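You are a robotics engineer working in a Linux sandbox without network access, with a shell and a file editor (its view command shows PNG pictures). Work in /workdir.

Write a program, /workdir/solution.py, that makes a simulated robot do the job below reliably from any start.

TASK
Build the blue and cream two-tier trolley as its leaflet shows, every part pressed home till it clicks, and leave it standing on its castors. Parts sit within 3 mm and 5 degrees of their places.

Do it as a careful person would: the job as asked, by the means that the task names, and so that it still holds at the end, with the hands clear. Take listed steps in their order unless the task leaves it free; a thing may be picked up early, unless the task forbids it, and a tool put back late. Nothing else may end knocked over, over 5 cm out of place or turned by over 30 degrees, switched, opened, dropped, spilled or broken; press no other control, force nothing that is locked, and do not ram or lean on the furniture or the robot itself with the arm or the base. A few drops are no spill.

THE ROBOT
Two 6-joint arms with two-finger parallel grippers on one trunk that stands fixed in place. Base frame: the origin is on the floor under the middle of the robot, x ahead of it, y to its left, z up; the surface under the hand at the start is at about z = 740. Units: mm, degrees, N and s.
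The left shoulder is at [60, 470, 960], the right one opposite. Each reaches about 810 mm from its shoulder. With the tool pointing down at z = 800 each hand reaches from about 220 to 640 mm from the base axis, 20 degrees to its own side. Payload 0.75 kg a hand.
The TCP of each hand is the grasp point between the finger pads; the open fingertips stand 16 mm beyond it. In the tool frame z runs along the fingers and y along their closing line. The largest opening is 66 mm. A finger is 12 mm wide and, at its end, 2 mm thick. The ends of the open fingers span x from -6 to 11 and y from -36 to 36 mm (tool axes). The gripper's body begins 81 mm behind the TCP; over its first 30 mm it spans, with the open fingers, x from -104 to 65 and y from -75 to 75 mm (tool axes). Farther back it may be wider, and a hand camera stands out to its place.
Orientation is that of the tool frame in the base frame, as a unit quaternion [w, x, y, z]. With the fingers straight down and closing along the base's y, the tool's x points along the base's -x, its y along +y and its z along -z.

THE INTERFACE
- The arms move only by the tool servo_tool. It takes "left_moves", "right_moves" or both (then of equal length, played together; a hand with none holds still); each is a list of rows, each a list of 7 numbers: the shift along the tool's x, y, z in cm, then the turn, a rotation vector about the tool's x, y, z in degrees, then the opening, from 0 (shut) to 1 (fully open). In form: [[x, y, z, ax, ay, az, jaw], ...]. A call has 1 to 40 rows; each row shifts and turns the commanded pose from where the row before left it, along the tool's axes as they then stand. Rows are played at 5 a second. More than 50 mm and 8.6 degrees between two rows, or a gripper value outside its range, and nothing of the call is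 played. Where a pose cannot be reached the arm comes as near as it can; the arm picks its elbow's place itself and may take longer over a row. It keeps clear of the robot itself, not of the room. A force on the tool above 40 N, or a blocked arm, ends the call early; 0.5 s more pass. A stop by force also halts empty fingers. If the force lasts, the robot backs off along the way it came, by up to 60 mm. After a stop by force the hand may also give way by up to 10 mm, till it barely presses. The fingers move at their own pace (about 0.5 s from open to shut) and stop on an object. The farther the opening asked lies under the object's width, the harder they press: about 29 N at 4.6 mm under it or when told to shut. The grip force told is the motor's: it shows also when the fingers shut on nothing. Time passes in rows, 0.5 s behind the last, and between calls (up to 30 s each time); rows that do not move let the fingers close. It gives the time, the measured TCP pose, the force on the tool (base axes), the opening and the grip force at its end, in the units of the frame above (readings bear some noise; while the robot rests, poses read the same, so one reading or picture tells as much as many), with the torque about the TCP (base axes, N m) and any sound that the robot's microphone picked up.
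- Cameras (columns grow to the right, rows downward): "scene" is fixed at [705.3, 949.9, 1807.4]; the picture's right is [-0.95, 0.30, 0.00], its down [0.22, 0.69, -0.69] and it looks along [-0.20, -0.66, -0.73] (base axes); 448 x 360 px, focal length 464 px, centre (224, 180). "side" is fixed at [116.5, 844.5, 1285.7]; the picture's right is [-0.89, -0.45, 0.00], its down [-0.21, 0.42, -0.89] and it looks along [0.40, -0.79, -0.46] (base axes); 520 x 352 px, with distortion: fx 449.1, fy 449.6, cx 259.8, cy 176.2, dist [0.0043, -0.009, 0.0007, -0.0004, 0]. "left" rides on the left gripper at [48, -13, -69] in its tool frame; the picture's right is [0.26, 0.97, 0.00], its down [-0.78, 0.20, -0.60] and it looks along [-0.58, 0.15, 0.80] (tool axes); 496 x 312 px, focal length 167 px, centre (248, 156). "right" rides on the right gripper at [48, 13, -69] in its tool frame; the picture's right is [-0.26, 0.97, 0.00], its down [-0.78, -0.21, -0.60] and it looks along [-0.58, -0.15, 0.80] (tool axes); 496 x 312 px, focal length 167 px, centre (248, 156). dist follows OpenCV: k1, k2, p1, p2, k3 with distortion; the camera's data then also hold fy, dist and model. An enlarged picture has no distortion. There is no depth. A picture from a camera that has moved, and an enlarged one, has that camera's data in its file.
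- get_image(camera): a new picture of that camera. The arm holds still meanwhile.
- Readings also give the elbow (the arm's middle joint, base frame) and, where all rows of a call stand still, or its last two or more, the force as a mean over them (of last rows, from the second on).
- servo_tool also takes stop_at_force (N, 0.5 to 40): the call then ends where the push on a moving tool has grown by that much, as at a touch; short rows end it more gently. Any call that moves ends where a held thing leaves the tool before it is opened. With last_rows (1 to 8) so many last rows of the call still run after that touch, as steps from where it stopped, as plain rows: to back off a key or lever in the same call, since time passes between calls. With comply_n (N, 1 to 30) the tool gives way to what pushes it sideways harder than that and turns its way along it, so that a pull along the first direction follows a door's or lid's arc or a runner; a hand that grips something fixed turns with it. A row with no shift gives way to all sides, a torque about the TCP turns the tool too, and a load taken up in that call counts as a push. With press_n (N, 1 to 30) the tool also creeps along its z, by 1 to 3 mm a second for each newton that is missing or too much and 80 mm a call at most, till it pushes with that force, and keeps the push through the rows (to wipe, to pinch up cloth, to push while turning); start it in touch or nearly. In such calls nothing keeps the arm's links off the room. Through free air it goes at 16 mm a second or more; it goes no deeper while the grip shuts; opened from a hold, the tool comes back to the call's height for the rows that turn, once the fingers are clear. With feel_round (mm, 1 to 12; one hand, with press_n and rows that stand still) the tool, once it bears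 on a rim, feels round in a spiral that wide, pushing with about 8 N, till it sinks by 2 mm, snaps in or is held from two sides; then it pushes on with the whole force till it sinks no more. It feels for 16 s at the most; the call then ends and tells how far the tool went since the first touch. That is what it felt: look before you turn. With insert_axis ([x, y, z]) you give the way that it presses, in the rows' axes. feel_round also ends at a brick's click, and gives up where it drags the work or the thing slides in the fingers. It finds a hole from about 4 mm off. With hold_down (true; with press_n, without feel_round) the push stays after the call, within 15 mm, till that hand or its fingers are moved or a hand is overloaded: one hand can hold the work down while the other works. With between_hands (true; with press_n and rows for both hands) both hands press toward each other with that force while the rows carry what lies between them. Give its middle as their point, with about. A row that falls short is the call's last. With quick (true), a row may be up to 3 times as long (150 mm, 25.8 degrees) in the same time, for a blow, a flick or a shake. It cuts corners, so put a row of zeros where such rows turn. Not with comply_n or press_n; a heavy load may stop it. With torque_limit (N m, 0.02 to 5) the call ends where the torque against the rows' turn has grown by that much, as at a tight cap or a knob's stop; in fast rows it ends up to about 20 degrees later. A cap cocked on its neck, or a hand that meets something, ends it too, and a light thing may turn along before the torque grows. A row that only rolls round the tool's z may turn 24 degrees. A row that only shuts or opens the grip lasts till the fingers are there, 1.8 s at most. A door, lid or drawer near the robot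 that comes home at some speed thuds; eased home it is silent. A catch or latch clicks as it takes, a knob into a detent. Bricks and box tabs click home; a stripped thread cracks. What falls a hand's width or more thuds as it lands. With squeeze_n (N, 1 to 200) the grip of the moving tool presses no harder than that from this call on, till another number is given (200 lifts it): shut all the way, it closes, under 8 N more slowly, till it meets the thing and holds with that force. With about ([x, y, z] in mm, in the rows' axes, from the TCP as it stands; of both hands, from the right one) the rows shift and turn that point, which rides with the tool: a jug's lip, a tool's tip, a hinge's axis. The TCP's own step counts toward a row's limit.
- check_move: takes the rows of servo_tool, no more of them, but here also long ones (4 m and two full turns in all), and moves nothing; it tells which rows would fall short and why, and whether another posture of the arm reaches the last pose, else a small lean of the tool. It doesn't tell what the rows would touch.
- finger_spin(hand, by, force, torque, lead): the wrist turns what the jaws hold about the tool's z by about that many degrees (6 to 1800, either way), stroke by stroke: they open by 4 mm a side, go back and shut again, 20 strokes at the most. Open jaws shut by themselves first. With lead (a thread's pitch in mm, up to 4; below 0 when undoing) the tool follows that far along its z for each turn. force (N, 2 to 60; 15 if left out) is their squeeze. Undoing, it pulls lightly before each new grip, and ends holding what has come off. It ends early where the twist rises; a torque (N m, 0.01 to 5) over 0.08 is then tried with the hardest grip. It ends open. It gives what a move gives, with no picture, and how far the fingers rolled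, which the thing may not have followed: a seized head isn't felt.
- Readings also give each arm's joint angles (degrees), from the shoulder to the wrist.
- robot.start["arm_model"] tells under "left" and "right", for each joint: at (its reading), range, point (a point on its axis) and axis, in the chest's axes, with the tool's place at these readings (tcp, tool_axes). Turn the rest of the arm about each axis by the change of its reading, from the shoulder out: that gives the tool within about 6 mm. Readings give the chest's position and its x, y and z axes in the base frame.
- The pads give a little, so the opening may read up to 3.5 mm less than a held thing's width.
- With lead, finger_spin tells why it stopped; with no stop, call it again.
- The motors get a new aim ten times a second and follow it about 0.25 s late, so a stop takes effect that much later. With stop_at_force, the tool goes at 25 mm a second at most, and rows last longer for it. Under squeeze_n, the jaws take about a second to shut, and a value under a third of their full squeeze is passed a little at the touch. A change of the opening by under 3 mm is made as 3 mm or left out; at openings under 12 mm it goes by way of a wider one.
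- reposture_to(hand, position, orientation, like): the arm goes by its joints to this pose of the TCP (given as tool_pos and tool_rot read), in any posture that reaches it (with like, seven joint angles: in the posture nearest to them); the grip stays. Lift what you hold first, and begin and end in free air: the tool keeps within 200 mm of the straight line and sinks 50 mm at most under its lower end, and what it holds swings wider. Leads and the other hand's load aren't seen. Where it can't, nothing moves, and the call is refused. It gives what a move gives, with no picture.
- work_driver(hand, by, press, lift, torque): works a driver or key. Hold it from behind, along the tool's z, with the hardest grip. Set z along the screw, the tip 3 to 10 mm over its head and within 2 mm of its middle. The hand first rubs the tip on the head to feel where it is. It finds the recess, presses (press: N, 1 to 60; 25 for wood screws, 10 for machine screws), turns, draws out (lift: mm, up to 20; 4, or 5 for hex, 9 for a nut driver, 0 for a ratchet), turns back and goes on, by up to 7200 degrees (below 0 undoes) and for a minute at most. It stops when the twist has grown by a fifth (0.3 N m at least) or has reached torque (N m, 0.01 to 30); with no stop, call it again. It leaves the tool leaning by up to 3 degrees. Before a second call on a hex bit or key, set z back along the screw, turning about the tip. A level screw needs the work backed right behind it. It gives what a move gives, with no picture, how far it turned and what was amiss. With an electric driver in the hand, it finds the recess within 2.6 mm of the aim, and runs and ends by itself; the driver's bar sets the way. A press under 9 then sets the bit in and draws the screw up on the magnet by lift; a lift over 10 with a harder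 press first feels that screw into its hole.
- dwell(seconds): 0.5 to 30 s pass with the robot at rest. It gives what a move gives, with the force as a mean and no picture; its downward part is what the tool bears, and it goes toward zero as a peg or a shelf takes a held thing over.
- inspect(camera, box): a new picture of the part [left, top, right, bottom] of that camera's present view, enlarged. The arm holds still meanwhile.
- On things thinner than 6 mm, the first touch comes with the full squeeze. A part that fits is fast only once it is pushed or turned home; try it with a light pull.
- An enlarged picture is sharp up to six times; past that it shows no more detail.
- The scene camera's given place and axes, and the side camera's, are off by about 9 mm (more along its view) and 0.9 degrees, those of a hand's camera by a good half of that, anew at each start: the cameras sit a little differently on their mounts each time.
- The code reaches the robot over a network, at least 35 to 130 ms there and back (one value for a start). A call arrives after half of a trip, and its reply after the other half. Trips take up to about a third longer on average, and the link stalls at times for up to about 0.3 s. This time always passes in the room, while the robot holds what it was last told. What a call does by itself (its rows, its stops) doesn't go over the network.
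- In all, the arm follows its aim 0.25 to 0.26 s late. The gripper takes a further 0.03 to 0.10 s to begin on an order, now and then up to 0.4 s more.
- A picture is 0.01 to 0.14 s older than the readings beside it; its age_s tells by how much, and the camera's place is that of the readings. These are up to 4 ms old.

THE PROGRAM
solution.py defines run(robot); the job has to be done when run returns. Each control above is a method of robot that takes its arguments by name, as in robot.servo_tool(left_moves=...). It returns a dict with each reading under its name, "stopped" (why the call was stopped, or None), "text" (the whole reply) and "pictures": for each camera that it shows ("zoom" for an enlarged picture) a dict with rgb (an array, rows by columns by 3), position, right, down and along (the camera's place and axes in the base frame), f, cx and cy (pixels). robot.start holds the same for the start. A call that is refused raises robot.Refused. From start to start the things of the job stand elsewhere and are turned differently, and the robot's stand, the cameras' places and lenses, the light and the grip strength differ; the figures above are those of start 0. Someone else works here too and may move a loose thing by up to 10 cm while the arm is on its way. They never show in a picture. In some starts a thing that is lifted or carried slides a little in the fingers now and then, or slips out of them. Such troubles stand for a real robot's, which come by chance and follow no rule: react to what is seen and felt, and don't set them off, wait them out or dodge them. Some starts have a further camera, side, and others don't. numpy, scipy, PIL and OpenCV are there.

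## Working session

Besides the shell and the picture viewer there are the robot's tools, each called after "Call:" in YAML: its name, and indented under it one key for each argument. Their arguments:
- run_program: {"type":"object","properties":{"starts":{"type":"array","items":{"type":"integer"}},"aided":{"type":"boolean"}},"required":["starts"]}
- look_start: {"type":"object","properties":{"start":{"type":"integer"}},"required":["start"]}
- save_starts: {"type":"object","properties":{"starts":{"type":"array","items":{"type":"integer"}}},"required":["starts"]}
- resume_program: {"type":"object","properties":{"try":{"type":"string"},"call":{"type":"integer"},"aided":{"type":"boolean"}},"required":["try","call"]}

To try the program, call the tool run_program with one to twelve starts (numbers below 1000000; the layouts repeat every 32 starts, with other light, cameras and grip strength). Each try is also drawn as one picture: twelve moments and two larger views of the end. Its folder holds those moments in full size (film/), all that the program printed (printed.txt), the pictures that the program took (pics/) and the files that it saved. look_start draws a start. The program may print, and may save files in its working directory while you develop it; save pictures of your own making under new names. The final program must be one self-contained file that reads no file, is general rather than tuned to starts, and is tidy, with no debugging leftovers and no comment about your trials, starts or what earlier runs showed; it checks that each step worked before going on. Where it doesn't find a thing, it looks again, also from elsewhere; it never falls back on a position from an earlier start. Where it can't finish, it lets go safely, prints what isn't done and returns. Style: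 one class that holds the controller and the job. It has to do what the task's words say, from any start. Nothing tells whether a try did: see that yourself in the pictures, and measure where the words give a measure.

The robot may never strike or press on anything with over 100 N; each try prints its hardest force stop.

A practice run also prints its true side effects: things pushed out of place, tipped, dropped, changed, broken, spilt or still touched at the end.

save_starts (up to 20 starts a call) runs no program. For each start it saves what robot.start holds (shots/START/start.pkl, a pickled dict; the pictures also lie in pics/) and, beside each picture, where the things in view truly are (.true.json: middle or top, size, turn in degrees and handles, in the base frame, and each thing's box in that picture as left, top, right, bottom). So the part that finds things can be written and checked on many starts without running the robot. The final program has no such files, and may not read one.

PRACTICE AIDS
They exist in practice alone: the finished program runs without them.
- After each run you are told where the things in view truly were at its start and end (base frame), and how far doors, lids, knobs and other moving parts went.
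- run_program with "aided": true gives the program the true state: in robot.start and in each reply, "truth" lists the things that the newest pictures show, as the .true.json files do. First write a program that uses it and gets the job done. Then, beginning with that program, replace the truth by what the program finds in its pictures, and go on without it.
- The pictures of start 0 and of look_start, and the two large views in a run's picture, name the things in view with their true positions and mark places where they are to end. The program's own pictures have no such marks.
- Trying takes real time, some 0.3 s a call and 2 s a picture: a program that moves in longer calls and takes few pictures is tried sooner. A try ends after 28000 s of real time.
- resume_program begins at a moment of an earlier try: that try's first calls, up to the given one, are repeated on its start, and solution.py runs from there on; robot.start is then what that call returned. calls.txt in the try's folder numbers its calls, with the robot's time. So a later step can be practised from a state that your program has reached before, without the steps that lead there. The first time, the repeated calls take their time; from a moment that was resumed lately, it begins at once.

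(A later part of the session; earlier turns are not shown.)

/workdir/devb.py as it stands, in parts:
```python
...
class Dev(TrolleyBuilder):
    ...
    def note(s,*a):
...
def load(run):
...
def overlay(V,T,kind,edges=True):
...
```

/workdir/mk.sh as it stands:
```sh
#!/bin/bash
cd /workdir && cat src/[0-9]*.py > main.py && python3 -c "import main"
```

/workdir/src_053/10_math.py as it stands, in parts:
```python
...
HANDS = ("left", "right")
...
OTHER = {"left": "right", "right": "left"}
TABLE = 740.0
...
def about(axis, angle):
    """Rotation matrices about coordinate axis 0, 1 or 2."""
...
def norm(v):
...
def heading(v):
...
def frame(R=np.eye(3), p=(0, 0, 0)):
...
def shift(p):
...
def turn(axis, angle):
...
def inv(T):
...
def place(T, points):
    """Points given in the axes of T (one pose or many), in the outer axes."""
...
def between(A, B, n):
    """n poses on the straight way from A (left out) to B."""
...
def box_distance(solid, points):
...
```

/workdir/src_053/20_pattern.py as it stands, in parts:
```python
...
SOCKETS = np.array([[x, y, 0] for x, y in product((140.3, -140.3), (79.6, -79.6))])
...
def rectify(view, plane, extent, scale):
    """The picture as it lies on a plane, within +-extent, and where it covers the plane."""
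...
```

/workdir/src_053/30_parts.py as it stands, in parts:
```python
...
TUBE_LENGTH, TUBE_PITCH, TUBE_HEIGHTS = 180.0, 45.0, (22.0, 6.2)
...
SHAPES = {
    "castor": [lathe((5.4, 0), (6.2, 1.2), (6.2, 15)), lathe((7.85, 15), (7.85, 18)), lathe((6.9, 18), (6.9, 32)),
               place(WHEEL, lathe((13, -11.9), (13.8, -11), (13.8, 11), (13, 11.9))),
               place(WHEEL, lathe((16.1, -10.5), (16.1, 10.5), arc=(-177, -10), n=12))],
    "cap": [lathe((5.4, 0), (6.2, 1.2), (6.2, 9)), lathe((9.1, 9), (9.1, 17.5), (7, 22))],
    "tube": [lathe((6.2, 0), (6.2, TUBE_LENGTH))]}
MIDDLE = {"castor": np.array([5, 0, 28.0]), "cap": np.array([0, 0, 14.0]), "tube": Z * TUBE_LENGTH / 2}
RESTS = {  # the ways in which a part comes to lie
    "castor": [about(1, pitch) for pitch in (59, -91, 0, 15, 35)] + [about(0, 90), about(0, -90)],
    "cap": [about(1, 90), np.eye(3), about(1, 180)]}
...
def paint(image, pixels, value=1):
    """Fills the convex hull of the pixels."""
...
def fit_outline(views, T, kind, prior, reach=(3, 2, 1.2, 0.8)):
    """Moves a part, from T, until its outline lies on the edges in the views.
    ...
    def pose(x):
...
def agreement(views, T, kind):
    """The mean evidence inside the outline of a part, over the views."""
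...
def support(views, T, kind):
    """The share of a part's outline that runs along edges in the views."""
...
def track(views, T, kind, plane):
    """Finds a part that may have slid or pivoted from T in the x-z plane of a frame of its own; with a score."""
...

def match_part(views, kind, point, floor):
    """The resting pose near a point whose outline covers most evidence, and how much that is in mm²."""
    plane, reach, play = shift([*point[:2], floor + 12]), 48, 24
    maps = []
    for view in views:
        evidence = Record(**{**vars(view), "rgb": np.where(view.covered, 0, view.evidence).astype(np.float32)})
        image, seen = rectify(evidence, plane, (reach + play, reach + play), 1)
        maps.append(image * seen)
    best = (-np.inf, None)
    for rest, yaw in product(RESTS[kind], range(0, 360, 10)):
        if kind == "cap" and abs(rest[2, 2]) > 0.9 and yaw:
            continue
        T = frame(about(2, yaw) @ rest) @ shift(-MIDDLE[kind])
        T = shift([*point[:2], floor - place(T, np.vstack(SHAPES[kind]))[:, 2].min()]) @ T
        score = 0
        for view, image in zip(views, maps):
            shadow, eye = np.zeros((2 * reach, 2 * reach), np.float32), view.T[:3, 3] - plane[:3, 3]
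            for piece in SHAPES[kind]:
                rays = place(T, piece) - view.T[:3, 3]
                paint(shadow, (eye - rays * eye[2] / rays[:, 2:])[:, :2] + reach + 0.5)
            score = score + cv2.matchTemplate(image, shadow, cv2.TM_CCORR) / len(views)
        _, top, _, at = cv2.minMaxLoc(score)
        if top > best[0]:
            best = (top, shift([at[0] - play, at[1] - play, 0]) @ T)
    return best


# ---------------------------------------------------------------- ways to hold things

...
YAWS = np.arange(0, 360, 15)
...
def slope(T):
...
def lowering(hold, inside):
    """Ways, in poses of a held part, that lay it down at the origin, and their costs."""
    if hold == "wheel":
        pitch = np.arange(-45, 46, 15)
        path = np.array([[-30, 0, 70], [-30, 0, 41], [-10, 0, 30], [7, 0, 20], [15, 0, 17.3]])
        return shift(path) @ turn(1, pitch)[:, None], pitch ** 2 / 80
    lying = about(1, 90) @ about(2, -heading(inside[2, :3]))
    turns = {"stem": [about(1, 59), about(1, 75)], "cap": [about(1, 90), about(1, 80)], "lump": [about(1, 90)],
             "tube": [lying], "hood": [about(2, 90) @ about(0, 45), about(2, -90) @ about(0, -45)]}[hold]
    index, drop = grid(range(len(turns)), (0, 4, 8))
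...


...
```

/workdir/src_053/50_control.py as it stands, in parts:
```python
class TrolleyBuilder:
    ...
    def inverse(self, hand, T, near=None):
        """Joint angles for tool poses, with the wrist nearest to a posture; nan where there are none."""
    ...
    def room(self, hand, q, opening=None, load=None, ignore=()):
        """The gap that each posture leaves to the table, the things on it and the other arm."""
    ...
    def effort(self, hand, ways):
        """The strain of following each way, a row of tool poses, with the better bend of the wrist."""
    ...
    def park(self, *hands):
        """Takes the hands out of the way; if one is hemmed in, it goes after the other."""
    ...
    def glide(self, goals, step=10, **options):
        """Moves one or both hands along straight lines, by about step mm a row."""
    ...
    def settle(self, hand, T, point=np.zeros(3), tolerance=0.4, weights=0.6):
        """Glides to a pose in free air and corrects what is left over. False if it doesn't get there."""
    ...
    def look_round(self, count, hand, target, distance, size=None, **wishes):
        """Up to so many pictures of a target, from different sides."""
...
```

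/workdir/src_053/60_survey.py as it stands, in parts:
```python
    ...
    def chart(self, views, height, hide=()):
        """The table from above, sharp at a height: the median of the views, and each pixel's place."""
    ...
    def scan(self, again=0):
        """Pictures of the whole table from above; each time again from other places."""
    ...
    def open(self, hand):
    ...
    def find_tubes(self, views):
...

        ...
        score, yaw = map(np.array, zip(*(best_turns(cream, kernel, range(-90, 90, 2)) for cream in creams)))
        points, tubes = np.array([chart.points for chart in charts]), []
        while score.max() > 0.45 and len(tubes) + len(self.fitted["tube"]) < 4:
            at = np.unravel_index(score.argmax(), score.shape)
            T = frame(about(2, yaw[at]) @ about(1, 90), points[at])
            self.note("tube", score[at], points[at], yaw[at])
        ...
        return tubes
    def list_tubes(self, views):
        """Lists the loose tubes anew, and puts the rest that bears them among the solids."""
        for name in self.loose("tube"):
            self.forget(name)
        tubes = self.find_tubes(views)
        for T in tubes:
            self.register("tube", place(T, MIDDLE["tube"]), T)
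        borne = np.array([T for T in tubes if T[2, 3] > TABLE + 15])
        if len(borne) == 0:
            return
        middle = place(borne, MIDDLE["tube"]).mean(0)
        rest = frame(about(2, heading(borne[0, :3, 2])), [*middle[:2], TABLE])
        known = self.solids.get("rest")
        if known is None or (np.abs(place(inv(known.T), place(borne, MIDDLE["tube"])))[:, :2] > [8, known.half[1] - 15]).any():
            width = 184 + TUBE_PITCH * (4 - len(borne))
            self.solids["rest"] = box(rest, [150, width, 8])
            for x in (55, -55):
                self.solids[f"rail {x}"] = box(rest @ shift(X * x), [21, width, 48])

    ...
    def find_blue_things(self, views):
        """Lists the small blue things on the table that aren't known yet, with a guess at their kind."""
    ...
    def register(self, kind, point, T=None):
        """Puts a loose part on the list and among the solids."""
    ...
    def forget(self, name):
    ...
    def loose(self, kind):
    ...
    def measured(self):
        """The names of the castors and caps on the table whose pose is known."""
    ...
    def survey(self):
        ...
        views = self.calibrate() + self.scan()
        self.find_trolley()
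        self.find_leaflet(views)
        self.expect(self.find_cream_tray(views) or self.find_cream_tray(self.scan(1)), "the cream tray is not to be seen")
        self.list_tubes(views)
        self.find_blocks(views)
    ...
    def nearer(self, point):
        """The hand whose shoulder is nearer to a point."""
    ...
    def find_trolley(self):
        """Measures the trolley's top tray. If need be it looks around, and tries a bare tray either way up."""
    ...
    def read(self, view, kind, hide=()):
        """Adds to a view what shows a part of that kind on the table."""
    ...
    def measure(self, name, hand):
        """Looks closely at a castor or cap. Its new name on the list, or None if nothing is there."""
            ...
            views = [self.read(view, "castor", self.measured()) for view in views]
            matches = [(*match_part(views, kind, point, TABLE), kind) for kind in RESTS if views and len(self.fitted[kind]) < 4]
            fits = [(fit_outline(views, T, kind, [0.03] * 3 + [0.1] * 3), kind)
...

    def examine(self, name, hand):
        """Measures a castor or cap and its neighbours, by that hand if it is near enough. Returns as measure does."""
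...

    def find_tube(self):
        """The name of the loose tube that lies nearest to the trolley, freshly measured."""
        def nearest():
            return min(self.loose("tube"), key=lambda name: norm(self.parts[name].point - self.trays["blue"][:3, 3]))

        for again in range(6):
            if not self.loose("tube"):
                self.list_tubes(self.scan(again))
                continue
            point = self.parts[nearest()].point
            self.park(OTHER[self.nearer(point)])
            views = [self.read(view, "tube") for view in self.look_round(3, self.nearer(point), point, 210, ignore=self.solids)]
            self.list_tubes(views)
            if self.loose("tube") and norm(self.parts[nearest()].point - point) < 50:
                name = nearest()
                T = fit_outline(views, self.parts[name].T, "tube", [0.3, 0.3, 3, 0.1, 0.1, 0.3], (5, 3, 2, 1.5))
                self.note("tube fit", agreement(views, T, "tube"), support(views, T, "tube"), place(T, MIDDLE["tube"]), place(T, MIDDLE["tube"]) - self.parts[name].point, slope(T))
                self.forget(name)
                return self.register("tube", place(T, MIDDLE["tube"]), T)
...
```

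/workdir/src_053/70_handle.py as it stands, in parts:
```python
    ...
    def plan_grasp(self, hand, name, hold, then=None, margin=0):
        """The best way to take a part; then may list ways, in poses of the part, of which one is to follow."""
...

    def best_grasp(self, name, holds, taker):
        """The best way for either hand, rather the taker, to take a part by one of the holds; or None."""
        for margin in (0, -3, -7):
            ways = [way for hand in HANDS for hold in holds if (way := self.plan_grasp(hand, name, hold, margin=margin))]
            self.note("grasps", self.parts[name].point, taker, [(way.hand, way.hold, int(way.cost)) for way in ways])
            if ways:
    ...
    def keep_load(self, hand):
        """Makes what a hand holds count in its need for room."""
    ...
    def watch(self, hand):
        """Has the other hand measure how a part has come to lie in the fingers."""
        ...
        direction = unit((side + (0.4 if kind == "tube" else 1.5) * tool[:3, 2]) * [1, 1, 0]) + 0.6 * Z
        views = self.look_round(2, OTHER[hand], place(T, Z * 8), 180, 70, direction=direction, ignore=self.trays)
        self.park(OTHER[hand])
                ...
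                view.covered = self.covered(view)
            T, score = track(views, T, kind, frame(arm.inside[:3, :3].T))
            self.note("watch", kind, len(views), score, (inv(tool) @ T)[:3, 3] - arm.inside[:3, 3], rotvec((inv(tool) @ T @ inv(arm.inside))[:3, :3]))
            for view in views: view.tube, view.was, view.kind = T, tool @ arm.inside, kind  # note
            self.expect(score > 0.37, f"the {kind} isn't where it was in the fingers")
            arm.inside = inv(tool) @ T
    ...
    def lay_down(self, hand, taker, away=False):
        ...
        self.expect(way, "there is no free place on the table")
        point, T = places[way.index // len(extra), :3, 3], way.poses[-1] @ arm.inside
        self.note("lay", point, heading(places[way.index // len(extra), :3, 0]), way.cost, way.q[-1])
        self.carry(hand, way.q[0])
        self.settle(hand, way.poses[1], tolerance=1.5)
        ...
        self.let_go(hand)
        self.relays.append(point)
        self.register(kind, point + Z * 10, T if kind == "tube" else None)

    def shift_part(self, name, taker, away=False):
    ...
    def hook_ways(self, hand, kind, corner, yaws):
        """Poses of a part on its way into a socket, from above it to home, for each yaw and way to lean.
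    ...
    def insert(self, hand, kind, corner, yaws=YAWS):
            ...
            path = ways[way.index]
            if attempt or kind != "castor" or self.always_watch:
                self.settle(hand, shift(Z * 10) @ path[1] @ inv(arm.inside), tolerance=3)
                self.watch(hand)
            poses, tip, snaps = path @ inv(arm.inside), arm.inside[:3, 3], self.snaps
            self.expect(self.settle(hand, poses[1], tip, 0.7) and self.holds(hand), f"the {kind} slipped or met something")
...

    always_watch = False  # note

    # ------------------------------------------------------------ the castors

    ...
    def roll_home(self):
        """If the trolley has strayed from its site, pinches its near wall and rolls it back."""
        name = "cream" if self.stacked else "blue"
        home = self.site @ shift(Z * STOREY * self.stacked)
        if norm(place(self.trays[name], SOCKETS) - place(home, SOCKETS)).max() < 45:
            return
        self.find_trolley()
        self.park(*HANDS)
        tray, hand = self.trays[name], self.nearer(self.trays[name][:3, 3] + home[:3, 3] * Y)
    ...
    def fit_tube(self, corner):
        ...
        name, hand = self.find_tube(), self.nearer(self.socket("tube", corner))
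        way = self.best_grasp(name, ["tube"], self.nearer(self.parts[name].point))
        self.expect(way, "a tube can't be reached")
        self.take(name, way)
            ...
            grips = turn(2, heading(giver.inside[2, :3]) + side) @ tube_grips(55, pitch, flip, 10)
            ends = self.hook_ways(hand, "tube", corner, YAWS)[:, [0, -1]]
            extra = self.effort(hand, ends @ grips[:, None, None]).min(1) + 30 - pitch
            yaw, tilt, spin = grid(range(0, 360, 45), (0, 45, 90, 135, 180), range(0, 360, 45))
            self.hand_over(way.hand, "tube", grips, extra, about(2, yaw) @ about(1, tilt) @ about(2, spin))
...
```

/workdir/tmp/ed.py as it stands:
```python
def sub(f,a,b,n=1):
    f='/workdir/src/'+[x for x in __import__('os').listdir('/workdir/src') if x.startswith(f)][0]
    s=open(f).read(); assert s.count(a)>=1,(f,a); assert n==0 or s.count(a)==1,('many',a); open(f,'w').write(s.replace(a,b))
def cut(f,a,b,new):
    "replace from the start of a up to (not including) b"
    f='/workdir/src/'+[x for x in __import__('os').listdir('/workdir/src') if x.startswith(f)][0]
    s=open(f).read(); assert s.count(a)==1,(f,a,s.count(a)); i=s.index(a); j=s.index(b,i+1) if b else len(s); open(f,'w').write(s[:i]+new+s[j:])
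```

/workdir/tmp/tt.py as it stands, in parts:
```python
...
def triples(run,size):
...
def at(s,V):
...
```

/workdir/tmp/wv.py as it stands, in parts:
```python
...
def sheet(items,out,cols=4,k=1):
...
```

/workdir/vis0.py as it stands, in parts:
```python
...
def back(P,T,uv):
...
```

```bash
cd /workdir && ./py - <<'E'
from tt import *
for r in sorted(glob.glob('runs/053_start*')):
    s,L,vs=triples(r[5:],'tube fit')
    off=np.array([*(np.array(L[30].solids['blue'].T[:2,3])-[t for V in L[:20] for t in V.truth if t['name']=='blue trolley tray'][0]['centre'][:2]),0])
    G=[b.T@shift(-Z*90) for n,b in L[45].solids.items() if n.startswith('part') and b.half[2]>80]
    out=[]
    for v in vs:
        views=L[v-3:v]; at(s,views[0]); views=[s.read(V,'tube') for V in views]
        tr=[t for V in views for t in V.truth if t['name']=='cream tube' and t['centre'][2]<800]; tray=s.solids['blue'].T[:3,3]
        t=min(tr,key=lambda t:norm(t['centre']-tray)); T=min(G,key=lambda T:norm(place(T,Z*90)-off-t['centre']))
        if norm(place(T,Z*90)-off-t['centre'])>10: continue
        res=[]
        for d in ([0,0,0],[0,8,0],[0,20,0],[16,0,0],[0,0,40]):
            F=fit_outline(views[:2], T@shift(d), "tube", [0.3, 10, 10, 10, 0.1, 1], (5, 3, 2, 1.5))
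            e=place(F,Z*90)-off-t['centre']
            res.append('%3.0f %4.1f %3.0f a%5.2f s%.2f'%(e@F[:3,2],e@np.cross(Z,F[:3,2]),e[2],agreement(views[:2],F,'tube'),support(views[:2],F,'tube')))
        print(r[14:],' |'.join(res))
E
```

```text
11   2 -0.1   0 a 0.79 s0.49 |  2 13.3   0 a-0.77 s0.30 |  2 13.3   0 a-0.77 s0.30 |  2 -5.5 -16 a 0.81 s0.32 | 41 -0.0   0 a 0.72 s0.45
11   3 -0.4   0 a 0.83 s0.35 |  4 -0.3   0 a 0.83 s0.35 |  6 14.2   0 a-0.81 s0.08 |  5 -3.2 -16 a-0.07 s0.22 | 44 -0.5   0 a 0.52 s0.37
11   3 -0.4   0 a 0.89 s0.55 |  3 -0.4   0 a 0.89 s0.55 |  4 14.8   0 a-0.86 s0.20 |  4 -2.4 -16 a 0.21 s0.11 | 43 -0.5   0 a 0.79 s0.47
11   6 -1.1   0 a 0.91 s0.56 |  6 -1.1   0 a 0.93 s0.56 |  7 12.6   0 a-0.80 s0.35 |  6 -3.4 -16 a 0.80 s0.30 | 46 -1.0   0 a 0.85 s0.49
19   0  0.5   0 a 0.76 s0.59 |  0 13.7  -0 a-0.82 s0.35 |  0 13.7  -0 a-0.82 s0.35 |  0 -4.8 -16 a 0.79 s0.31 | 39  0.5   0 a 0.67 s0.53
19   1  0.1   0 a 0.75 s0.57 |  1  0.8   0 a 0.68 s0.37 |  2 13.5   0 a-0.80 s0.33 |  2 -3.8 -16 a 0.62 s0.26 | 41  0.2   0 a 0.66 s0.49
19   1  2.0   0 a 0.74 s0.67 |  1  2.0   0 a 0.74 s0.67 |  0 16.1   0 a-0.84 s0.25 |  0  0.8 -16 a 0.24 s0.14 | 39  2.0   0 a 0.64 s0.59
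19  -2  1.7   0 a 0.78 s0.64 | -2  1.7   0 a 0.78 s0.64 | -2 16.2   0 a-0.78 s0.23 | -2 -0.5 -16 a 0.17 s0.13 | 37  1.8   0 a 0.72 s0.55
2  -0  1.1   0 a 0.81 s0.45 |  2  1.2   0 a 0.80 s0.46 |  1 18.2   0 a-0.85 s0.17 |  2 -0.8 -16 a 0.05 s0.26 | 41  1.1   0 a 0.80 s0.45
2   3  0.9   0 a 0.82 s0.49 |  3 13.4   0 a-0.56 s0.12 |  2 31.2  -0 a-0.76 s0.20 |  3 13.4 -16 a 0.10 s0.26 | 43  0.8   0 a 0.71 s0.47
2   1  0.7   0 a 0.79 s0.42 |  2 12.9   0 a-0.57 s0.12 |  2 31.5  -0 a-0.76 s0.17 |  2  3.3 -16 a 0.01 s0.10 | 42  0.7   0 a 0.76 s0.47
2   1  4.9   0 a-0.10 s0.10 |  2 13.9   0 a-0.84 s0.15 |  2 31.5  -0 a-0.79 s0.24 |  2  9.8 -16 a 0.05 s0.34 | 40  0.5   0 a 0.83 s0.47
2  -1  1.2   0 a 0.72 s0.41 |  0 13.4  -0 a-0.54 s0.13 | -0 32.3  -0 a-0.76 s0.16 | -1 15.2 -16 a 0.05 s0.19 | 39  1.3   0 a 0.73 s0.45
2  -1  1.8   0 a 0.71 s0.39 | -1 14.1   0 a-0.58 s0.13 | -1 19.6   0 a-0.80 s0.13 | -0 -0.1 -16 a 0.01 s0.20 | 39  1.7   0 a 0.61 s0.36
3   3  0.2   0 a 0.86 s0.49 |  4 14.4   0 a-0.74 s0.15 |  4 15.6   0 a-0.82 s0.23 |  4 -3.1 -16 a 0.06 s0.10 | 43  0.2   0 a 0.72 s0.45
3   3  0.7   0 a 0.80 s0.44 |  4 13.2   0 a-0.50 s0.17 |  5 19.0  -0 a-0.83 s0.13 |  4 -0.5 -16 a-0.00 s0.24 | 43  0.7   0 a 0.69 s0.40
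3   3  1.0   0 a 0.79 s0.42 |  4 10.6   0 a-0.07 s0.08 |  3 17.7   0 a-0.77 s0.10 |  4 -0.1 -16 a-0.01 s0.22 | 43  0.9   0 a 0.66 s0.42
3   3  1.1   0 a 0.83 s0.48 |  5 13.7   0 a-0.47 s0.19 |  4 17.3   0 a-0.60 s0.10 |  4 -0.1 -16 a 0.03 s0.23 | 44  1.0   0 a 0.68 s0.46
4  -1  0.2   0 a 0.71 s0.53 | -0 13.7  -0 a-0.79 s0.29 | -0 13.8  -0 a-0.79 s0.28 |  2  2.3 -16 a-0.04 s0.17 | 38  0.1   0 a 0.42 s0.42
4  -3  1.1   0 a 0.73 s0.48 | -3  1.1   0 a 0.72 s0.49 | -2 18.1  -0 a-0.90 s0.13 | -3 -0.2 -16 a-0.00 s0.38 | 36  1.1   0 a 0.67 s0.51
4  -2  1.1   0 a 0.71 s0.54 | -2 13.2   0 a-0.61 s0.14 | -2 17.4   0 a-0.88 s0.17 | -2 -0.6 -16 a 0.03 s0.32 | 35  1.0   0 a 0.50 s0.42
4  -2  1.0   0 a 0.74 s0.50 | -1 13.2   0 a-0.68 s0.13 | -1 17.4   0 a-0.92 s0.15 | -1 -0.2 -16 a-0.05 s0.35 | 38  1.0   0 a 0.73 s0.54
4   8  1.4   0 a 0.64 s0.46 |  7  7.9   0 a-0.15 s0.10 |  8 18.2  -0 a-0.92 s0.14 |  8  0.1 -16 a-0.03 s0.37 | 45  1.4   0 a 0.45 s0.38
4   5  0.2   0 a 0.72 s0.44 |  6  0.2   0 a 0.73 s0.44 |  6 17.8   0 a-0.85 s0.15 |  6 -0.7 -16 a-0.03 s0.30 | 45  0.3   0 a 0.69 s0.46
8   2 -0.2   0 a 0.59 s0.65 |  3 12.7   0 a-0.87 s0.25 |  3 12.8   0 a-0.89 s0.24 |  3 -1.6 -16 a 0.08 s0.28 | 41 -0.1   0 a 0.35 s0.52
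8   1 -0.1   0 a 0.58 s0.55 |  2 12.4   0 a-0.82 s0.15 |  2 12.8   0 a-0.87 s0.14 |  2 -1.4 -16 a 0.04 s0.29 | 39 -0.1   0 a 0.35 s0.46
8   2 -0.2   0 a 0.59 s0.60 |  2 12.5   0 a-0.83 s0.15 |  2 13.0   0 a-0.88 s0.16 |  2 -1.3 -16 a 0.08 s0.29 | 40 -0.2   0 a 0.36 s0.51
8   2  0.2   0 a 0.63 s0.55 |  2 12.4   0 a-0.92 s0.24 |  2 12.4   0 a-0.92 s0.24 |  2 -0.5 -16 a 0.35 s0.19 | 41  0.2   0 a 0.66 s0.50
```

```bash
cd /workdir && ./py - <<'E'
from ed import *
cut('60','    def find_tube(self):',None,'''    def find_tube(self):
        """The name of the loose tube that lies nearest to the trolley, freshly measured."""
        for again in range(6):
            for name in sorted(self.loose("tube"), key=lambda name: norm(self.parts[name].point - self.site[:3, 3]))[:1]:
                part, hand = self.parts[name], self.nearer(self.parts[name].point)
                self.park(OTHER[hand])
                self.open(hand)
                views = [self.read(view, "tube") for view in self.look_round(3, hand, part.point, 240, ignore=self.solids)]
                fits = [fit_outline(views, part.T @ shift(Y * aside), "tube", [0.3, 10, 10, 10, 0.1, 1], (5, 3, 2, 1.5))
                        for aside in (0, -6, 6) if views]
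                T = max(fits + [part.T], key=lambda T: agreement(views, T, "tube"))
                self.note("tube fit", agreement(views, T, "tube"), support(views, T, "tube"), place(T, MIDDLE["tube"]), place(T, MIDDLE["tube"]) - part.point, slope(T))
                if agreement(views, T, "tube") > 0.45:
                    self.forget(name)
                    return self.register("tube", place(T, MIDDLE["tube"]), T)
            self.list_tubes(self.scan(again))
        raise RuntimeError("no further tube is to be found")
''')
sub('60','''        points, tubes = np.array([chart.points for chart in charts]), []
''','''        points, tubes = np.array([chart.points for chart in charts]), []
        if "rest" in self.solids:
            score[np.equal(box_distance(self.solids["rest"], points) < 20, [[[False]], [[True]]])] *= 0.8
''')
# every way to rest gets its own fit
cut('30','def match_part(','# ---------------------------------------------------------------- ways to hold','''def match_part(views, kind, point, floor):
    """For each way to rest: how much evidence, in mm², the part's outline can cover near a point, and in which pose."""
    plane, reach, play = shift([*point[:2], floor + 12]), 48, 24
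    maps = []
    for view in views:
        evidence = Record(**{**vars(view), "rgb": np.where(view.covered, 0, view.evidence).astype(np.float32)})
        image, seen = rectify(evidence, plane, (reach + play, reach + play), 1)
        maps.append(image * seen)

    def match(R):
        T, score = frame(R) @ shift(-MIDDLE[kind]), 0
        T = shift([*point[:2], floor - place(T, np.vstack(SHAPES[kind]))[:, 2].min()]) @ T
        for view, image in zip(views, maps):
            shadow, eye = np.zeros((2 * reach, 2 * reach), np.float32), view.T[:3, 3] - plane[:3, 3]
            for piece in SHAPES[kind]:
                rays = place(T, piece) - view.T[:3, 3]
                paint(shadow, (eye - rays * eye[2] / rays[:, 2:])[:, :2] + reach + 0.5)
            score = score + cv2.matchTemplate(image, shadow, cv2.TM_CCORR) / len(views)
        _, top, _, at = cv2.minMaxLoc(score)
        return Record(score=top, T=shift([at[0] - play, at[1] - play, 0]) @ T, kind=kind)

    return [max(map(match, about(2, np.arange(0, 360, 10)) @ rest), key=lambda found: found.score) for rest in RESTS[kind]]


''')
cut('60','            matches = [(*match_part','    def examine(','''            matches = [found for kind in RESTS if views and len(self.fitted[kind]) < 4
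                       for found in match_part(views, kind, point, TABLE) if found.score > 100]
            if not matches:
                return None
            matches.sort(key=lambda found: -found.score)
            fits = [found for found in matches[:3] if found.score > 0.75 * matches[0].score]
            for found in fits:
                found.T = fit_outline(views, found.T, found.kind, [0.03] * 3 + [0.1] * 3)
                found.inside, found.outline = agreement(views, found.T, found.kind), support(views, found.T, found.kind)
            best = max(fits, key=lambda found: found.outline + found.inside / 2 + found.score / matches[0].score / 2)
            point = place(best.T, MIDDLE[best.kind])
            self.note("examine", best.kind, best.inside, best.outline, point, best.T[:3, 2], best.T[:3, 1], [(f.kind, int(f.score), round(f.inside, 2), round(f.outline, 2), int(slope(f.T))) for f in fits])
            if best.inside > 0.5 and best.outline > 0.6:
                name = self.register(best.kind, point, best.T)
                self.find_blue_things(views)
                return name
            name = self.register(best.kind, point)
        self.forget(name)
        return None

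''')
sub('30','''"cap": [about(1, 90), about(1, 80)],''','''"cap": about(1, np.array([90, 80, 100, 65, 115])),''')
# lifting
sub('70','''        self.forget(name)
        self.glide({hand: shift(Z * 55) @ self.pose(hand)})
        self.keep_load(hand)
''','''        self.forget(name)
        self.lift(hand)

    def lift(self, hand):
        """Raises a part from the table: straight up or, where something overhangs it, back along the tool."""
        def tightness(T):
            return np.clip(4 - self.room(hand, self.inverse(hand, between(tool, T, 6)), ignore=["table", "arm"]), 0, 30).sum()

        tool = self.pose(hand)
        self.keep_load(hand)
        ends = [shift(Z * up) @ tool @ shift(-Z * back) for up, back in ((55, 0), (25, 40), (3, 60))]
        self.note("lift", [int(tightness(T)) for T in ends])
        self.glide({hand: min(ends, key=tightness)})
        self.keep_load(hand)
''')
sub('70','''            T, score = track(views, T, kind, frame(arm.inside[:3, :3].T))
''','''            slides = (0, -18, 18) if kind == "tube" else (0,)
            T, score = max((track(views, T, kind, frame(arm.inside[:3, :3].T)) for T in T @ shift(np.outer(slides, Z))),
                           key=lambda found: found[1] - norm(found[0][:3, 3] - T[:3, 3]) / 600)
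''')
sub('70','score > 0.37','score > 0.28')
sub('70','180, 70, direction=direction','180, 80, direction=direction')
sub('70','''    def best_grasp(self, name, holds, taker):
        """The best way for either hand, rather the taker, to take a part by one of the holds; or None."""
        for margin in (0, -3, -7):
            ways = [way for hand in HANDS for hold in holds if (way := self.plan_grasp(hand, name, hold, margin=margin))]
''','''    def best_grasp(self, name, holds, taker, **then):
        """The best way for either hand, rather the taker, to take a part by one of the holds; or None."""
        for margin in (0, -3, -7):
            ways = [way for hand in HANDS for hold in holds if (way := self.plan_grasp(hand, name, hold, then.get(hand), margin))]
''')
sub('70','''        way = self.best_grasp(name, ["tube"], self.nearer(self.parts[name].point))
''','''        ends = self.hook_ways(hand, "tube", corner, YAWS)[:, [0, -1]]
        way = self.best_grasp(name, ["tube"], self.nearer(self.parts[name].point), **{hand: ends})
''')
sub('70','''            ends = self.hook_ways(hand, "tube", corner, YAWS)[:, [0, -1]]
            extra = self.effort(hand, ends @ grips''','''            extra = self.effort(hand, ends @ grips''')
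sub('70','''        if norm(place(self.trays[name], SOCKETS) - place(home, SOCKETS)).max() < 45:
            return
        self.find_trolley()
''','''        self.find_trolley()
        if norm(place(self.trays[name], SOCKETS) - place(home, SOCKETS)).max() < 45:
            return
''')
sub('70','''        """If the trolley has strayed from its site, pinches its near wall and rolls it back."""''','''        """Measures the trolley; if it has strayed from its site, pinches its near wall and rolls it back."""''')
sub('70','''            if attempt or kind != "castor" or self.always_watch:
                self.settle(hand, shift(Z * 10) @ path[1] @ inv(arm.inside), tolerance=3)
                self.watch(hand)
''','''            self.settle(hand, shift(Z * 10) @ path[1] @ inv(arm.inside), tolerance=3)
            self.watch(hand)
''')
sub('70','''    always_watch = False  # note

''','')
E
./mk.sh; cat sims.sh; grep -n "match_part\|def \|class " tmp/sim*.py | head -40
```

```text
export OMP_NUM_THREADS=1; cd /workdir; (./py tmp/sim.py 0 1 2 3 4 5 6 7 8 9 > tmp/s1.txt 2>&1 &  ./py tmp/sim.py 10 11 12 13 14 15 16 17 18 19 > tmp/s2.txt 2>&1; wait); cat tmp/s1.txt tmp/s2.txt | cut -c1-200
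7:def truth(n):
19:class Sim(TrolleyBuilder):
20:    def __init__(s,n):
21:        class R: start=pickle.load(open('/workdir/shots/0/start.pkl','rb')); Refused=KeyError
23:    def note(s,*a):
26:    def mark(s,*a): pass
27:    def survey(s):
43:    def joints(s,h): return s.q[h]
44:    def width(s,h): a=s.arms[h]; return a.opening or (np.mean(HOLDS[a.hold][1:]) if a.hold else 0)
45:    def swing(s,h,q): s.q[h]=q; return True
46:    def call(s,*a,**k): return True
47:    def follow(s,paths,*a,**k):
54:    def settle(s,h,T,*a,**k): return s.glide({h:T})
55:    def push(s,*a,**k): s.snaps+=1; return True
56:    def picture(s,h,*a,**k): return Record(T=s.pose(h)@s.arms[h].eye)
57:    def covered(s,*a): pass
58:    def read(s,v,*a): return v
59:    def scan(s,*a): return []
60:    def find_blue_things(s,*a): pass
61:    def watch_tray(s,h): return s.pose(h)@s.arms[h].inside
62:    def measure(s,name,hand):
64:    def find_tube(s): return min(s.loose('tube'),key=lambda n:norm(s.parts[n].point-s.trays['blue'][:3,3]))
65:    def let_go(s,hands,back=45):
68:    def register(s,kind,point,T=None):
75:    def persist(s,step,*a): s.step=(step.__name__,*a); step(*a); return True
82:def why(s,hand,q,opening=None,load=None,ignore=()):
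91:class Why(Sim):
92:    def plan(s,hand,ways,cost=0,margin=0,**room):
100:    def route(s,hand,goal):
103:def explain(n,k=1):
110:def plan_view(s,k=.5):
```

```bash
cd /workdir && ./py - <<'E'
from ed import *
sub('70','''        point, T = places[way.index // len(extra), :3, 3], way.poses[-1] @ arm.inside
        self.note("lay", point, heading(places[way.index // len(extra), :3, 0]), way.cost, way.q[-1])
''','''        spot = places[way.index // len(extra)] @ shift(Z * TUBE_HEIGHTS[1]) @ turn(1, 90)
        self.note("lay", spot[:3, 3], heading(spot[:3, 2]), way.cost, way.q[-1])
''')
sub('70','''        self.relays.append(point)
        self.register(kind, point + Z * 10, T if kind == "tube" else None)
''','''        self.relays.append(spot[:3, 3])
        self.register(kind, spot[:3, 3], spot @ shift(-MIDDLE[kind]) if kind == "tube" else None)
''')
E
./mk.sh; cat > tmp/tm.py <<'E'
from tt import *
import re,time
for r in sys.argv[1:]:
    s,L=load(r); notes=open('runs/%s/notes.txt'%r).read()
    seen=set()
    for m in re.finditer(r'v(\d+)\] examine (\w+) (\S+) (\S+) \[(.*?)\] \[(.*?)\]',notes):
        v=int(m.group(1))
        if v in seen: continue
        seen.add(v); views=L[v-3:v]; at(s,views[0]); p=np.array(m.group(5).split(),float); ax=np.array(m.group(6).split(),float)
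        out=[]; s.note=lambda *a:out.append(a); s.look_round=lambda *a,**k:views; s.find_blue_things=lambda v:None
        s.solids={n:b for n,b in s.solids.items() if not n.startswith('part')}
        t0=time.time(); name=s.measure(s.register(m.group(2),p),'left'); o=out[0] if out else None
        if not o or o[1]!=m.group(2) or norm(o[4]-p)>1.5 or norm(o[5]-ax)>.15 or not name or len({(f[0],round(f[4]/20)) for f in o[7]})>2: print(r,v,m.group(2),m.group(3),m.group(4),ax,'->',o and (o[1],round(norm(o[4]-p),1),o[5],[tuple(map(str,f)) for f in o[7]]),'%.1fs'%(time.time()-t0))
    print(r,len(seen))
E
export OMP_NUM_THREADS=1; (./py tmp/tm.py 053_start2 053_start3 053_start4 > tmp/a.txt 2>&1 & ./py tmp/tm.py 053_start8 053_start11 053_start19 > tmp/b.txt 2>&1; wait); cat tmp/a.txt tmp/b.txt | tr -d "'" | cut -c1-230 | head -50
```

```text
053_start2 64 cap 0.83 0.92 [ 0.38 -0.92  0.11] -> (castor, np.float64(28.5), array([ 0.72,  0.68, -0.1 ]), [(castor, 527, 0.54, 0.35, 0), (castor, 508, 0.6, 0.49, -5), (castor, 497, 0.52, 0.36, 0)]) 2.3s
053_start2 72 cap 0.88 0.89 [ 0.28 -0.96  0.08] -> (cap, np.float64(0.0), array([ 0.28, -0.96,  0.08]), [(cap, 330, 0.88, 0.89, 4), (cap, 293, 0.87, 0.79, -72), (cap, 277, 0.85, 0.82, 61)]) 1.0s
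053_start2 76 cap 0.78 0.88 [0.95 0.31 0.07] -> (cap, np.float64(0.0), array([0.94, 0.32, 0.08]), [(cap, 323, 0.78, 0.88, 4), (cap, 302, 0.79, 0.75, -65), (cap, 290, 0.75, 0.71, 64)]) 1.1s
053_start2 79 cap 0.74 0.86 [-0.41  0.91  0.05] -> (cap, np.float64(0.0), array([-0.41,  0.91,  0.05]), [(cap, 290, 0.74, 0.9, 3), (cap, 259, 0.71, 0.82, -79), (cap, 236, 0.7, 0.7, 78)]) 1.1s
053_start2 83 cap 0.72 0.93 [-0.42  0.9   0.07] -> (cap, np.float64(0.0), array([-0.42,  0.9 ,  0.07]), [(cap, 264, 0.72, 0.94, 3), (cap, 247, 0.75, 0.85, -73), (cap, 238, 0.73, 0.7, 75)]) 1.1s
053_start2 87 cap 0.73 0.92 [ 0.37 -0.93  0.04] -> (cap, np.float64(0.1), array([ 0.37, -0.93,  0.05]), [(cap, 271, 0.73, 0.92, 2), (cap, 252, 0.76, 0.7, -87), (cap, 244, 0.76, 0.73, 89)]) 1.1s
053_start2 95 castor 0.89 0.98 [-0.14  0.85  0.5 ] -> (castor, np.float64(0.0), array([-0.14,  0.85,  0.5 ]), [(castor, 1134, 0.89, 0.98, 30), (castor, 1106, 0.86, 0.82, -3), (castor, 978, 0.71, 0.59, 11)]) 1.2s
053_start2 226 cap 0.8 0.98 [0.94 0.34 0.04] -> (cap, np.float64(0.0), array([0.94, 0.33, 0.04]), [(cap, 340, 0.8, 0.98, 2), (cap, 277, 0.74, 0.74, -71), (cap, 260, 0.73, 0.74, 73)]) 1.1s
053_start2 233 cap 0.76 0.98 [ 0.44  0.89 -0.13] -> (cap, np.float64(0.0), array([ 0.44,  0.89, -0.13]), [(cap, 281, 0.76, 0.97, -7), (cap, 252, 0.8, 0.81, -74), (cap, 241, 0.8, 0.72, 72)]) 1.1s
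053_start2 240 cap 0.85 0.96 [ 0.68 -0.61  0.41] -> (cap, np.float64(0.1), array([ 0.68, -0.61,  0.41]), [(cap, 325, 0.85, 0.97, 24), (cap, 293, 0.86, 0.88, -65), (cap, 267, 0.87, 0.86, 64)]) 1.1s
053_start2 247 cap 0.76 0.97 [ 0.2   0.98 -0.02] -> (cap, np.float64(0.1), array([ 0.21,  0.98, -0.01]), [(cap, 293, 0.76, 0.97, 0), (cap, 267, 0.76, 0.81, -81), (cap, 246, 0.76, 0.77, 82)]) 1.0s
053_start2 17
053_start3 62 cap 0.81 0.99 [0.89 0.46 0.06] -> (cap, np.float64(0.0), array([0.88, 0.46, 0.06]), [(cap, 316, 0.81, 0.99, 3), (cap, 274, 0.79, 0.74, -79), (cap, 257, 0.76, 0.71, 64)]) 1.1s
053_start3 66 cap 0.87 0.95 [0.74 0.67 0.01] -> (cap, np.float64(0.1), array([0.74, 0.67, 0.01]), [(cap, 321, 0.87, 0.96, 0), (cap, 281, 0.86, 0.8, -79), (cap, 273, 0.86, 0.79, 75)]) 1.1s
053_start3 142 cap 0.82 0.96 [-0.64  0.77 -0.02] -> (cap, np.float64(0.0), array([-0.64,  0.77, -0.03]), [(cap, 338, 0.82, 0.96, -1), (cap, 287, 0.82, 0.75, -81), (cap, 263, 0.83, 0.77, 79)]) 1.1s
053_start3 197 cap 0.8 0.99 [-0.17  0.99  0.  ] -> (cap, np.float64(0.1), array([-0.17,  0.99, -0.  ]), [(cap, 308, 0.79, 0.99, 0), (cap, 259, 0.79, 0.74, -73), (cap, 240, 0.8, 0.76, 70)]) 1.1s
053_start3 207 cap 0.79 0.97 [-0.17  0.98  0.07] -> (cap, np.float64(0.0), array([-0.17,  0.98,  0.07]), [(cap, 309, 0.78, 0.98, 4), (cap, 277, 0.77, 0.73, -79), (cap, 252, 0.74, 0.74, 71)]) 1.1s
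053_start3 214 cap 0.82 0.99 [-0.5   0.86  0.07] -> (cap, np.float64(0.0), array([-0.5 ,  0.86,  0.07]), [(cap, 297, 0.82, 0.98, 4), (cap, 263, 0.81, 0.72, -83), (cap, 242, 0.78, 0.73, 63)]) 1.1s
053_start3 16
053_start4 44 cap 0.81 0.9 [0.18 0.98 0.  ] -> (cap, np.float64(0.1), array([0.18, 0.98, 0.  ]), [(cap, 320, 0.8, 0.91, 0), (cap, 268, 0.74, 0.71, -75), (cap, 249, 0.75, 0.68, 72)]) 1.1s
053_start4 59 cap 0.8 0.97 [-0.36  0.93  0.04] -> (cap, np.float64(0.0), array([-0.36,  0.93,  0.04]), [(cap, 319, 0.8, 0.96, 2), (cap, 269, 0.78, 0.84, -73), (cap, 257, 0.78, 0.75, 74)]) 1.0s
053_start4 63 cap 0.81 0.99 [ 0.19  0.98 -0.01] -> (cap, np.float64(0.1), array([ 0.18,  0.98, -0.01]), [(cap, 312, 0.81, 0.98, 0), (cap, 251, 0.66, 0.7, -80), (cap, 238, 0.69, 0.7, 80)]) 1.0s
053_start4 67 cap 0.8 0.99 [ 0.25  0.96 -0.09] -> (cap, np.float64(0.1), array([ 0.26,  0.96, -0.09]), [(cap, 303, 0.8, 0.98, -5), (cap, 272, 0.8, 0.75, -84), (cap, 257, 0.78, 0.8, 75)]) 1.0s
053_start4 75 cap 0.78 0.93 [0.08 0.98 0.18] -> (cap, np.float64(0.0), array([0.08, 0.98, 0.19]), [(cap, 298, 0.79, 0.93, 10), (cap, 287, 0.82, 0.87, -83), (cap, 251, 0.83, 0.82, 78)]) 1.1s
053_start4 96 cap 0.79 0.89 [0.77 0.64 0.  ] -> (cap, np.float64(0.1), array([ 0.77,  0.64, -0.  ]), [(cap, 298, 0.79, 0.84, 0), (castor, 285, 0.25, 0.2, 6), (cap, 267, 0.84, 0.83, -74)]) 1.1s
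053_start4 103 cap 0.81 0.97 [0.15 0.98 0.08] -> (castor, np.float64(31.5), array([0.15, 0.72, 0.68]), [(castor, 343, 0.16, 0.18, 37), (castor, 329, 0.18, 0.19, 8), (castor, 316, 0.39, 0.26, 42)]) 2.4s
053_start4 112 castor 0.85 0.95 [0.82 0.26 0.51] -> (castor, np.float64(0.0), array([0.82, 0.26, 0.51]), [(castor, 1105, 0.85, 0.95, 30), (castor, 1076, 0.83, 0.82, -5), (castor, 937, 0.69, 0.47, 11)]) 1.2s
053_start4 120 cap 0.77 0.95 [0.77 0.63 0.13] -> (cap, np.float64(0.1), array([0.77, 0.63, 0.12]), [(cap, 284, 0.76, 0.94, 6), (cap, 260, 0.79, 0.68, -77), (cap, 241, 0.75, 0.72, 63)]) 1.0s
053_start4 200 cap 0.85 0.99 [-0.2   0.98 -0.07] -> (cap, np.float64(0.0), array([-0.2 ,  0.98, -0.07]), [(cap, 333, 0.84, 0.99, -4), (cap, 293, 0.83, 0.81, -72), (cap, 274, 0.86, 0.84, 73)]) 1.0s
053_start4 207 cap 0.86 0.78 [ 0.    0.07 -1.  ] -> (cap, np.float64(3.1), array([0.87, 0.3 , 0.38]), [(cap, 302, 0.86, 0.77, -85), (cap, 300, 0.8, 0.87, 22), (cap, 268, 0.87, 0.83, 83)]) 1.1s
053_start4 228 cap 0.79 0.97 [0.95 0.3  0.07] -> (cap, np.float64(0.1), array([0.95, 0.31, 0.06]), [(cap, 326, 0.78, 0.96, 3), (cap, 257, 0.79, 0.77, -61), (cap, 246, 0.8, 0.77, 62)]) 1.0s
053_start4 235 cap 0.82 0.98 [ 0.18  0.98 -0.01] -> (cap, np.float64(0.1), array([ 0.18,  0.98, -0.  ]), [(cap, 308, 0.82, 0.98, 0), (cap, 276, 0.86, 0.82, -77), (cap, 262, 0.86, 0.76, 82)]) 1.0s
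053_start4 242 cap 0.71 0.88 [-0.23  0.97  0.06] -> (cap, np.float64(0.1), array([-0.23,  0.97,  0.05]), [(cap, 293, 0.71, 0.86, 2), (cap, 264, 0.63, 0.68, -80), (cap, 258, 0.67, 0.71, 85)]) 1.0s
053_start4 22
053_start8 39 cap 0.74 0.95 [ 0.06 -1.   -0.01] -> (castor, np.float64(34.9), array([ 0.8 ,  0.57, -0.21]), [(castor, 522, 0.38, 0.31, 0), (castor, 509, 0.44, 0.51, 17), (castor, 503, 0.45, 0.51, -12)]) 2.3s
053_start8 62 cap 0.78 0.96 [ 0.92 -0.38  0.01] -> (cap, np.float64(0.1), array([ 0.92, -0.38,  0.01]), [(cap, 308, 0.79, 0.95, 0), (cap, 271, 0.8, 0.79, -66), (cap, 263, 0.83, 0.76, 69)]) 1.1s
053_start8 66 cap 0.74 0.93 [-0.89 -0.46 -0.05] -> (cap, np.float64(0.1), array([-0.89, -0.46, -0.06]), [(cap, 305, 0.74, 0.94, -3), (cap, 262, 0.72, 0.77, -79), (cap, 254, 0.7, 0.69, 84)]) 1.1s
053_start8 70 cap 0.7 0.86 [0.62 0.79 0.04] -> (cap, np.float64(0.1), array([0.62, 0.78, 0.04]), [(cap, 275, 0.7, 0.86, 2), (cap, 248, 0.69, 0.72, -73), (cap, 233, 0.69, 0.73, 71)]) 1.1s
053_start8 74 cap 0.69 0.81 [ 0.09 -0.99  0.05] -> (cap, np.float64(0.1), array([ 0.08, -1.  ,  0.04]), [(cap, 274, 0.69, 0.81, 2), (cap, 233, 0.76, 0.68, 66), (cap, 233, 0.78, 0.79, -60)]) 1.1s
053_start8 78 castor 0.72 0.84 [0.12 0.85 0.51] -> (castor, np.float64(0.0), array([0.12, 0.85, 0.51]), [(castor, 953, 0.72, 0.85, 30), (castor, 926, 0.71, 0.72, -5), (castor, 828, 0.58, 0.47, 11)]) 1.2s
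053_start8 85 cap 0.75 0.97 [0.48 0.87 0.13] -> (cap, np.float64(0.1), array([0.48, 0.87, 0.13]), [(cap, 291, 0.75, 0.96, 7), (cap, 252, 0.67, 0.76, -73), (cap, 234, 0.71, 0.69, 86)]) 1.1s
053_start8 198 cap 0.74 0.91 [0.49 0.87 0.08] -> (cap, np.float64(0.1), array([0.49, 0.87, 0.08]), [(cap, 292, 0.74, 0.9, 4), (cap, 268, 0.77, 0.75, -68), (cap, 247, 0.76, 0.77, 68)]) 1.1s
053_start8 205 cap 0.69 0.88 [-0.4   0.91  0.1 ] -> (cap, np.float64(0.1), array([-0.4 ,  0.91,  0.1 ]), [(cap, 253, 0.69, 0.9, 5), (cap, 245, 0.73, 0.81, -78), (cap, 230, 0.74, 0.67, 79)]) 1.1s
053_start8 218 cap 0.77 0.99 [-0.48 -0.88 -0.05] -> (cap, np.float64(0.1), array([-0.48, -0.88, -0.03]), [(cap, 303, 0.78, 0.99, -1), (cap, 247, 0.8, 0.8, -69), (cap, 230, 0.8, 0.73, 66)]) 1.0s
053_start8 225 cap 0.77 0.92 [ 0.15  0.98 -0.09] -> (cap, np.float64(0.1), array([ 0.15,  0.98, -0.09]), [(cap, 279, 0.78, 0.91, -5), (cap, 257, 0.8, 0.83, -76), (cap, 241, 0.81, 0.77, 77)]) 1.1s
053_start8 18
053_start11 40 castor 0.85 0.93 [-0.15  0.84  0.52] -> (castor, np.float64(0.0), array([-0.15,  0.84,  0.52]), [(castor, 1098, 0.85, 0.93, 31), (castor, 1071, 0.83, 0.81, -6), (castor, 927, 0.68, 0.46, 11)]) 1.2s
053_start11 43 cap 0.72 0.89 [ 0.83 -0.54  0.14] -> (cap, np.float64(0.1), array([ 0.83, -0.54,  0.14]), [(cap, 297, 0.72, 0.89, 8), (cap, 269, 0.76, 0.79, -76), (cap, 264, 0.78, 0.74, 71)]) 1.1s
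053_start11 58 cap 0.79 0.95 [-0.8  -0.61 -0.01] -> (cap, np.float64(0.1), array([-0.8 , -0.6 , -0.02]), [(cap, 319, 0.79, 0.95, 0), (cap, 273, 0.74, 0.66, -86), (cap, 255, 0.78, 0.68, 80)]) 1.1s
053_start11 62 cap 0.73 0.96 [ 0.84 -0.52  0.11] -> (cap, np.float64(0.1), array([ 0.84, -0.52,  0.12]), [(cap, 267, 0.72, 0.94, 6), (cap, 251, 0.75, 0.75, -73), (cap, 237, 0.73, 0.76, 65)]) 1.1s
```

```bash
cd /workdir && ./py - <<'E'
from ed import *
sub('30','''    """For each way to rest: how much evidence, in mm², the part's outline can cover near a point, and in which pose."""
    plane, reach, play = shift([*point[:2], floor + 12]), 48, 24''','''    """The pose in which a part best explains the evidence near a point of the table, and how well; or None."""
    plane, reach, play = shift([*point[:2], TABLE + 12]), 48, 24''')
sub('30','def match_part(views, kind, point, floor):','def match_part(views, kind, point):')
sub('30','floor - place(T, np.vstack(SHAPES[kind]))[:, 2].min()]) @ T','TABLE - place(T, np.vstack(SHAPES[kind]))[:, 2].min()]) @ T')
cut('30','        return Record(score=top, T=shift','# ---------------------------------------------------------------- ways to hold','''        return top, shift([at[0] - play, at[1] - play, 0]) @ T

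    matches = [max(map(match, about(2, np.arange(0, 360, 10)) @ rest), key=lambda found: found[0]) for rest in RESTS[kind]]
    matches.sort(key=lambda found: -found[0])
    fits = []
    for area, T in matches[:3]:
        if area > max(100, 0.75 * matches[0][0]):
            T = fit_outline(views, T, kind, [0.03] * 3 + [0.1] * 3)
            inside, outline = agreement(views, T, kind), support(views, T, kind)
            fits.append(Record(kind=kind, T=T, point=place(T, MIDDLE[kind]), area=area, sure=inside > 0.5 and outline > 0.6,
                               merit=outline + (inside + area / matches[0][0]) / 2))
    return max(fits, key=lambda found: found.merit, default=None)


''')
cut('60','            matches = [found for kind in RESTS','    def examine(','''            matches = [match_part(views, kind, point) for kind in RESTS if views and len(self.fitted[kind]) < 4]
            if not any(matches):
                return None
            best = max(filter(None, matches), key=lambda found: (found.sure, found.area))
            self.note("examine", best.kind, best.sure, best.merit, best.point, best.T[:3, 2], best.T[:3, 1])
            name, point = self.register(best.kind, best.point, best.T if best.sure else None), best.point
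            if best.sure:
                self.find_blue_things(views)
                return name
        self.forget(name)
        return None

''')
E
./mk.sh; sed -i 's/ or len({(f\[0\],round(f\[4\]\/20)) for f in o\[7\]})>2//; s/,\[tuple(map(str,f)) for f in o\[7\]\])/,o[2],o[3])/' tmp/tm.py
export OMP_NUM_THREADS=1; (./py tmp/tm.py 053_start2 053_start3 053_start4 > tmp/a.txt 2>&1 & ./py tmp/tm.py 053_start8 053_start11 053_start19 > tmp/b.txt 2>&1; wait); cat tmp/a.txt tmp/b.txt | tr -d "'" | cut -c1-200 | head -20
```

```text
053_start2 64 cap 0.83 0.92 [ 0.38 -0.92  0.11] -> (cap, np.float64(2.9), array([-0.13,  0.12, -0.98]), np.True_, np.float64(1.4542186151304248)) 1.2s
053_start2 17
053_start3 16
053_start4 207 cap 0.86 0.78 [ 0.    0.07 -1.  ] -> (cap, np.float64(3.1), array([0.87, 0.3 , 0.38]), np.True_, np.float64(1.766244255105565)) 1.2s
053_start4 22
053_start8 39 cap 0.74 0.95 [ 0.06 -1.   -0.01] -> (cap, np.float64(1.6), array([ 0.06, -0.02, -1.  ]), np.True_, np.float64(1.5593624290201027)) 1.2s
053_start8 18
053_start11 73 cap 0.72 0.78 [0.89 0.45 0.  ] -> (cap, np.float64(0.4), array([ 0.13,  0.42, -0.9 ]), np.True_, np.float64(1.685360964098202)) 1.5s
053_start11 17
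053_start19 19
```

```bash
cd /workdir && ./py - <<'E'
from tt import *
import main
ims=[]
for r,v in (('053_start11',73),('053_start2',64),('053_start4',207)):
    s,L=load(r); views=L[v-3:v]; at(s,views[0])
    import re
    m=re.search(r'v%d\] examine (\w+) (\S+) (\S+) \[(.*?)\]'%v,open('runs/%s/notes.txt'%r).read()); p=np.array(m.group(4).split(),float)
    near=[n for n,b in s.solids.items() if n.startswith('part') and b.half[2]<30 and b.half[2]!=20 and norm(b.T[:3,3]-p)>12]
    views=[s.read(V,'castor',near) for V in views]
    o=main.fit_outline; log=[]
    def f(views,T,kind,*a):
        F=o(views,T,kind,*a); log.append(F); print(r,v,int(slope(T)),'->',int(slope(F)),'%.2f %.2f'%(agreement(views,F,kind),support(views,F,kind)),'low %.1f'%(place(F,np.vstack(SHAPES[kind]))[:,2].min()-740),place(F,MIDDLE[kind])-p); return F
    main.fit_outline=f; b=match_part(views,'cap',p); main.fit_outline=o
    ims+=[overlay(V,b.T,'cap')[56:256,148:348] for V in views]
sheet(ims,'tmp/o.png',cols=6,k=1)
E
```

```text
053_start11 73 0 -> 0 0.71 0.78 low -0.0 [-0.02 -0.    0.09]
053_start11 73 -90 -> -63 0.76 0.86 low -1.4 [-0.4   0.02 -0.05]
053_start11 73 90 -> 66 0.77 0.85 low -4.6 [-0.36 -0.59  1.44]
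053_start2 64 0 -> 6 0.83 0.91 low 0.9 [-0.02  0.01  0.01]
053_start2 64 -90 -> -86 0.80 0.70 low 1.9 [-0.57  0.59 -0.15]
053_start2 64 90 -> 64 0.78 0.58 low -3.3 [-0.7   0.38  1.14]
053_start4 207 -90 -> -85 0.86 0.77 low -1.1 [-0.    0.   -0.04]
053_start4 207 0 -> 22 0.80 0.87 low -0.3 [1.08 0.19 2.92]
053_start4 207 90 -> 83 0.87 0.83 low -3.8 [ 0.71 -0.01  3.29]
```

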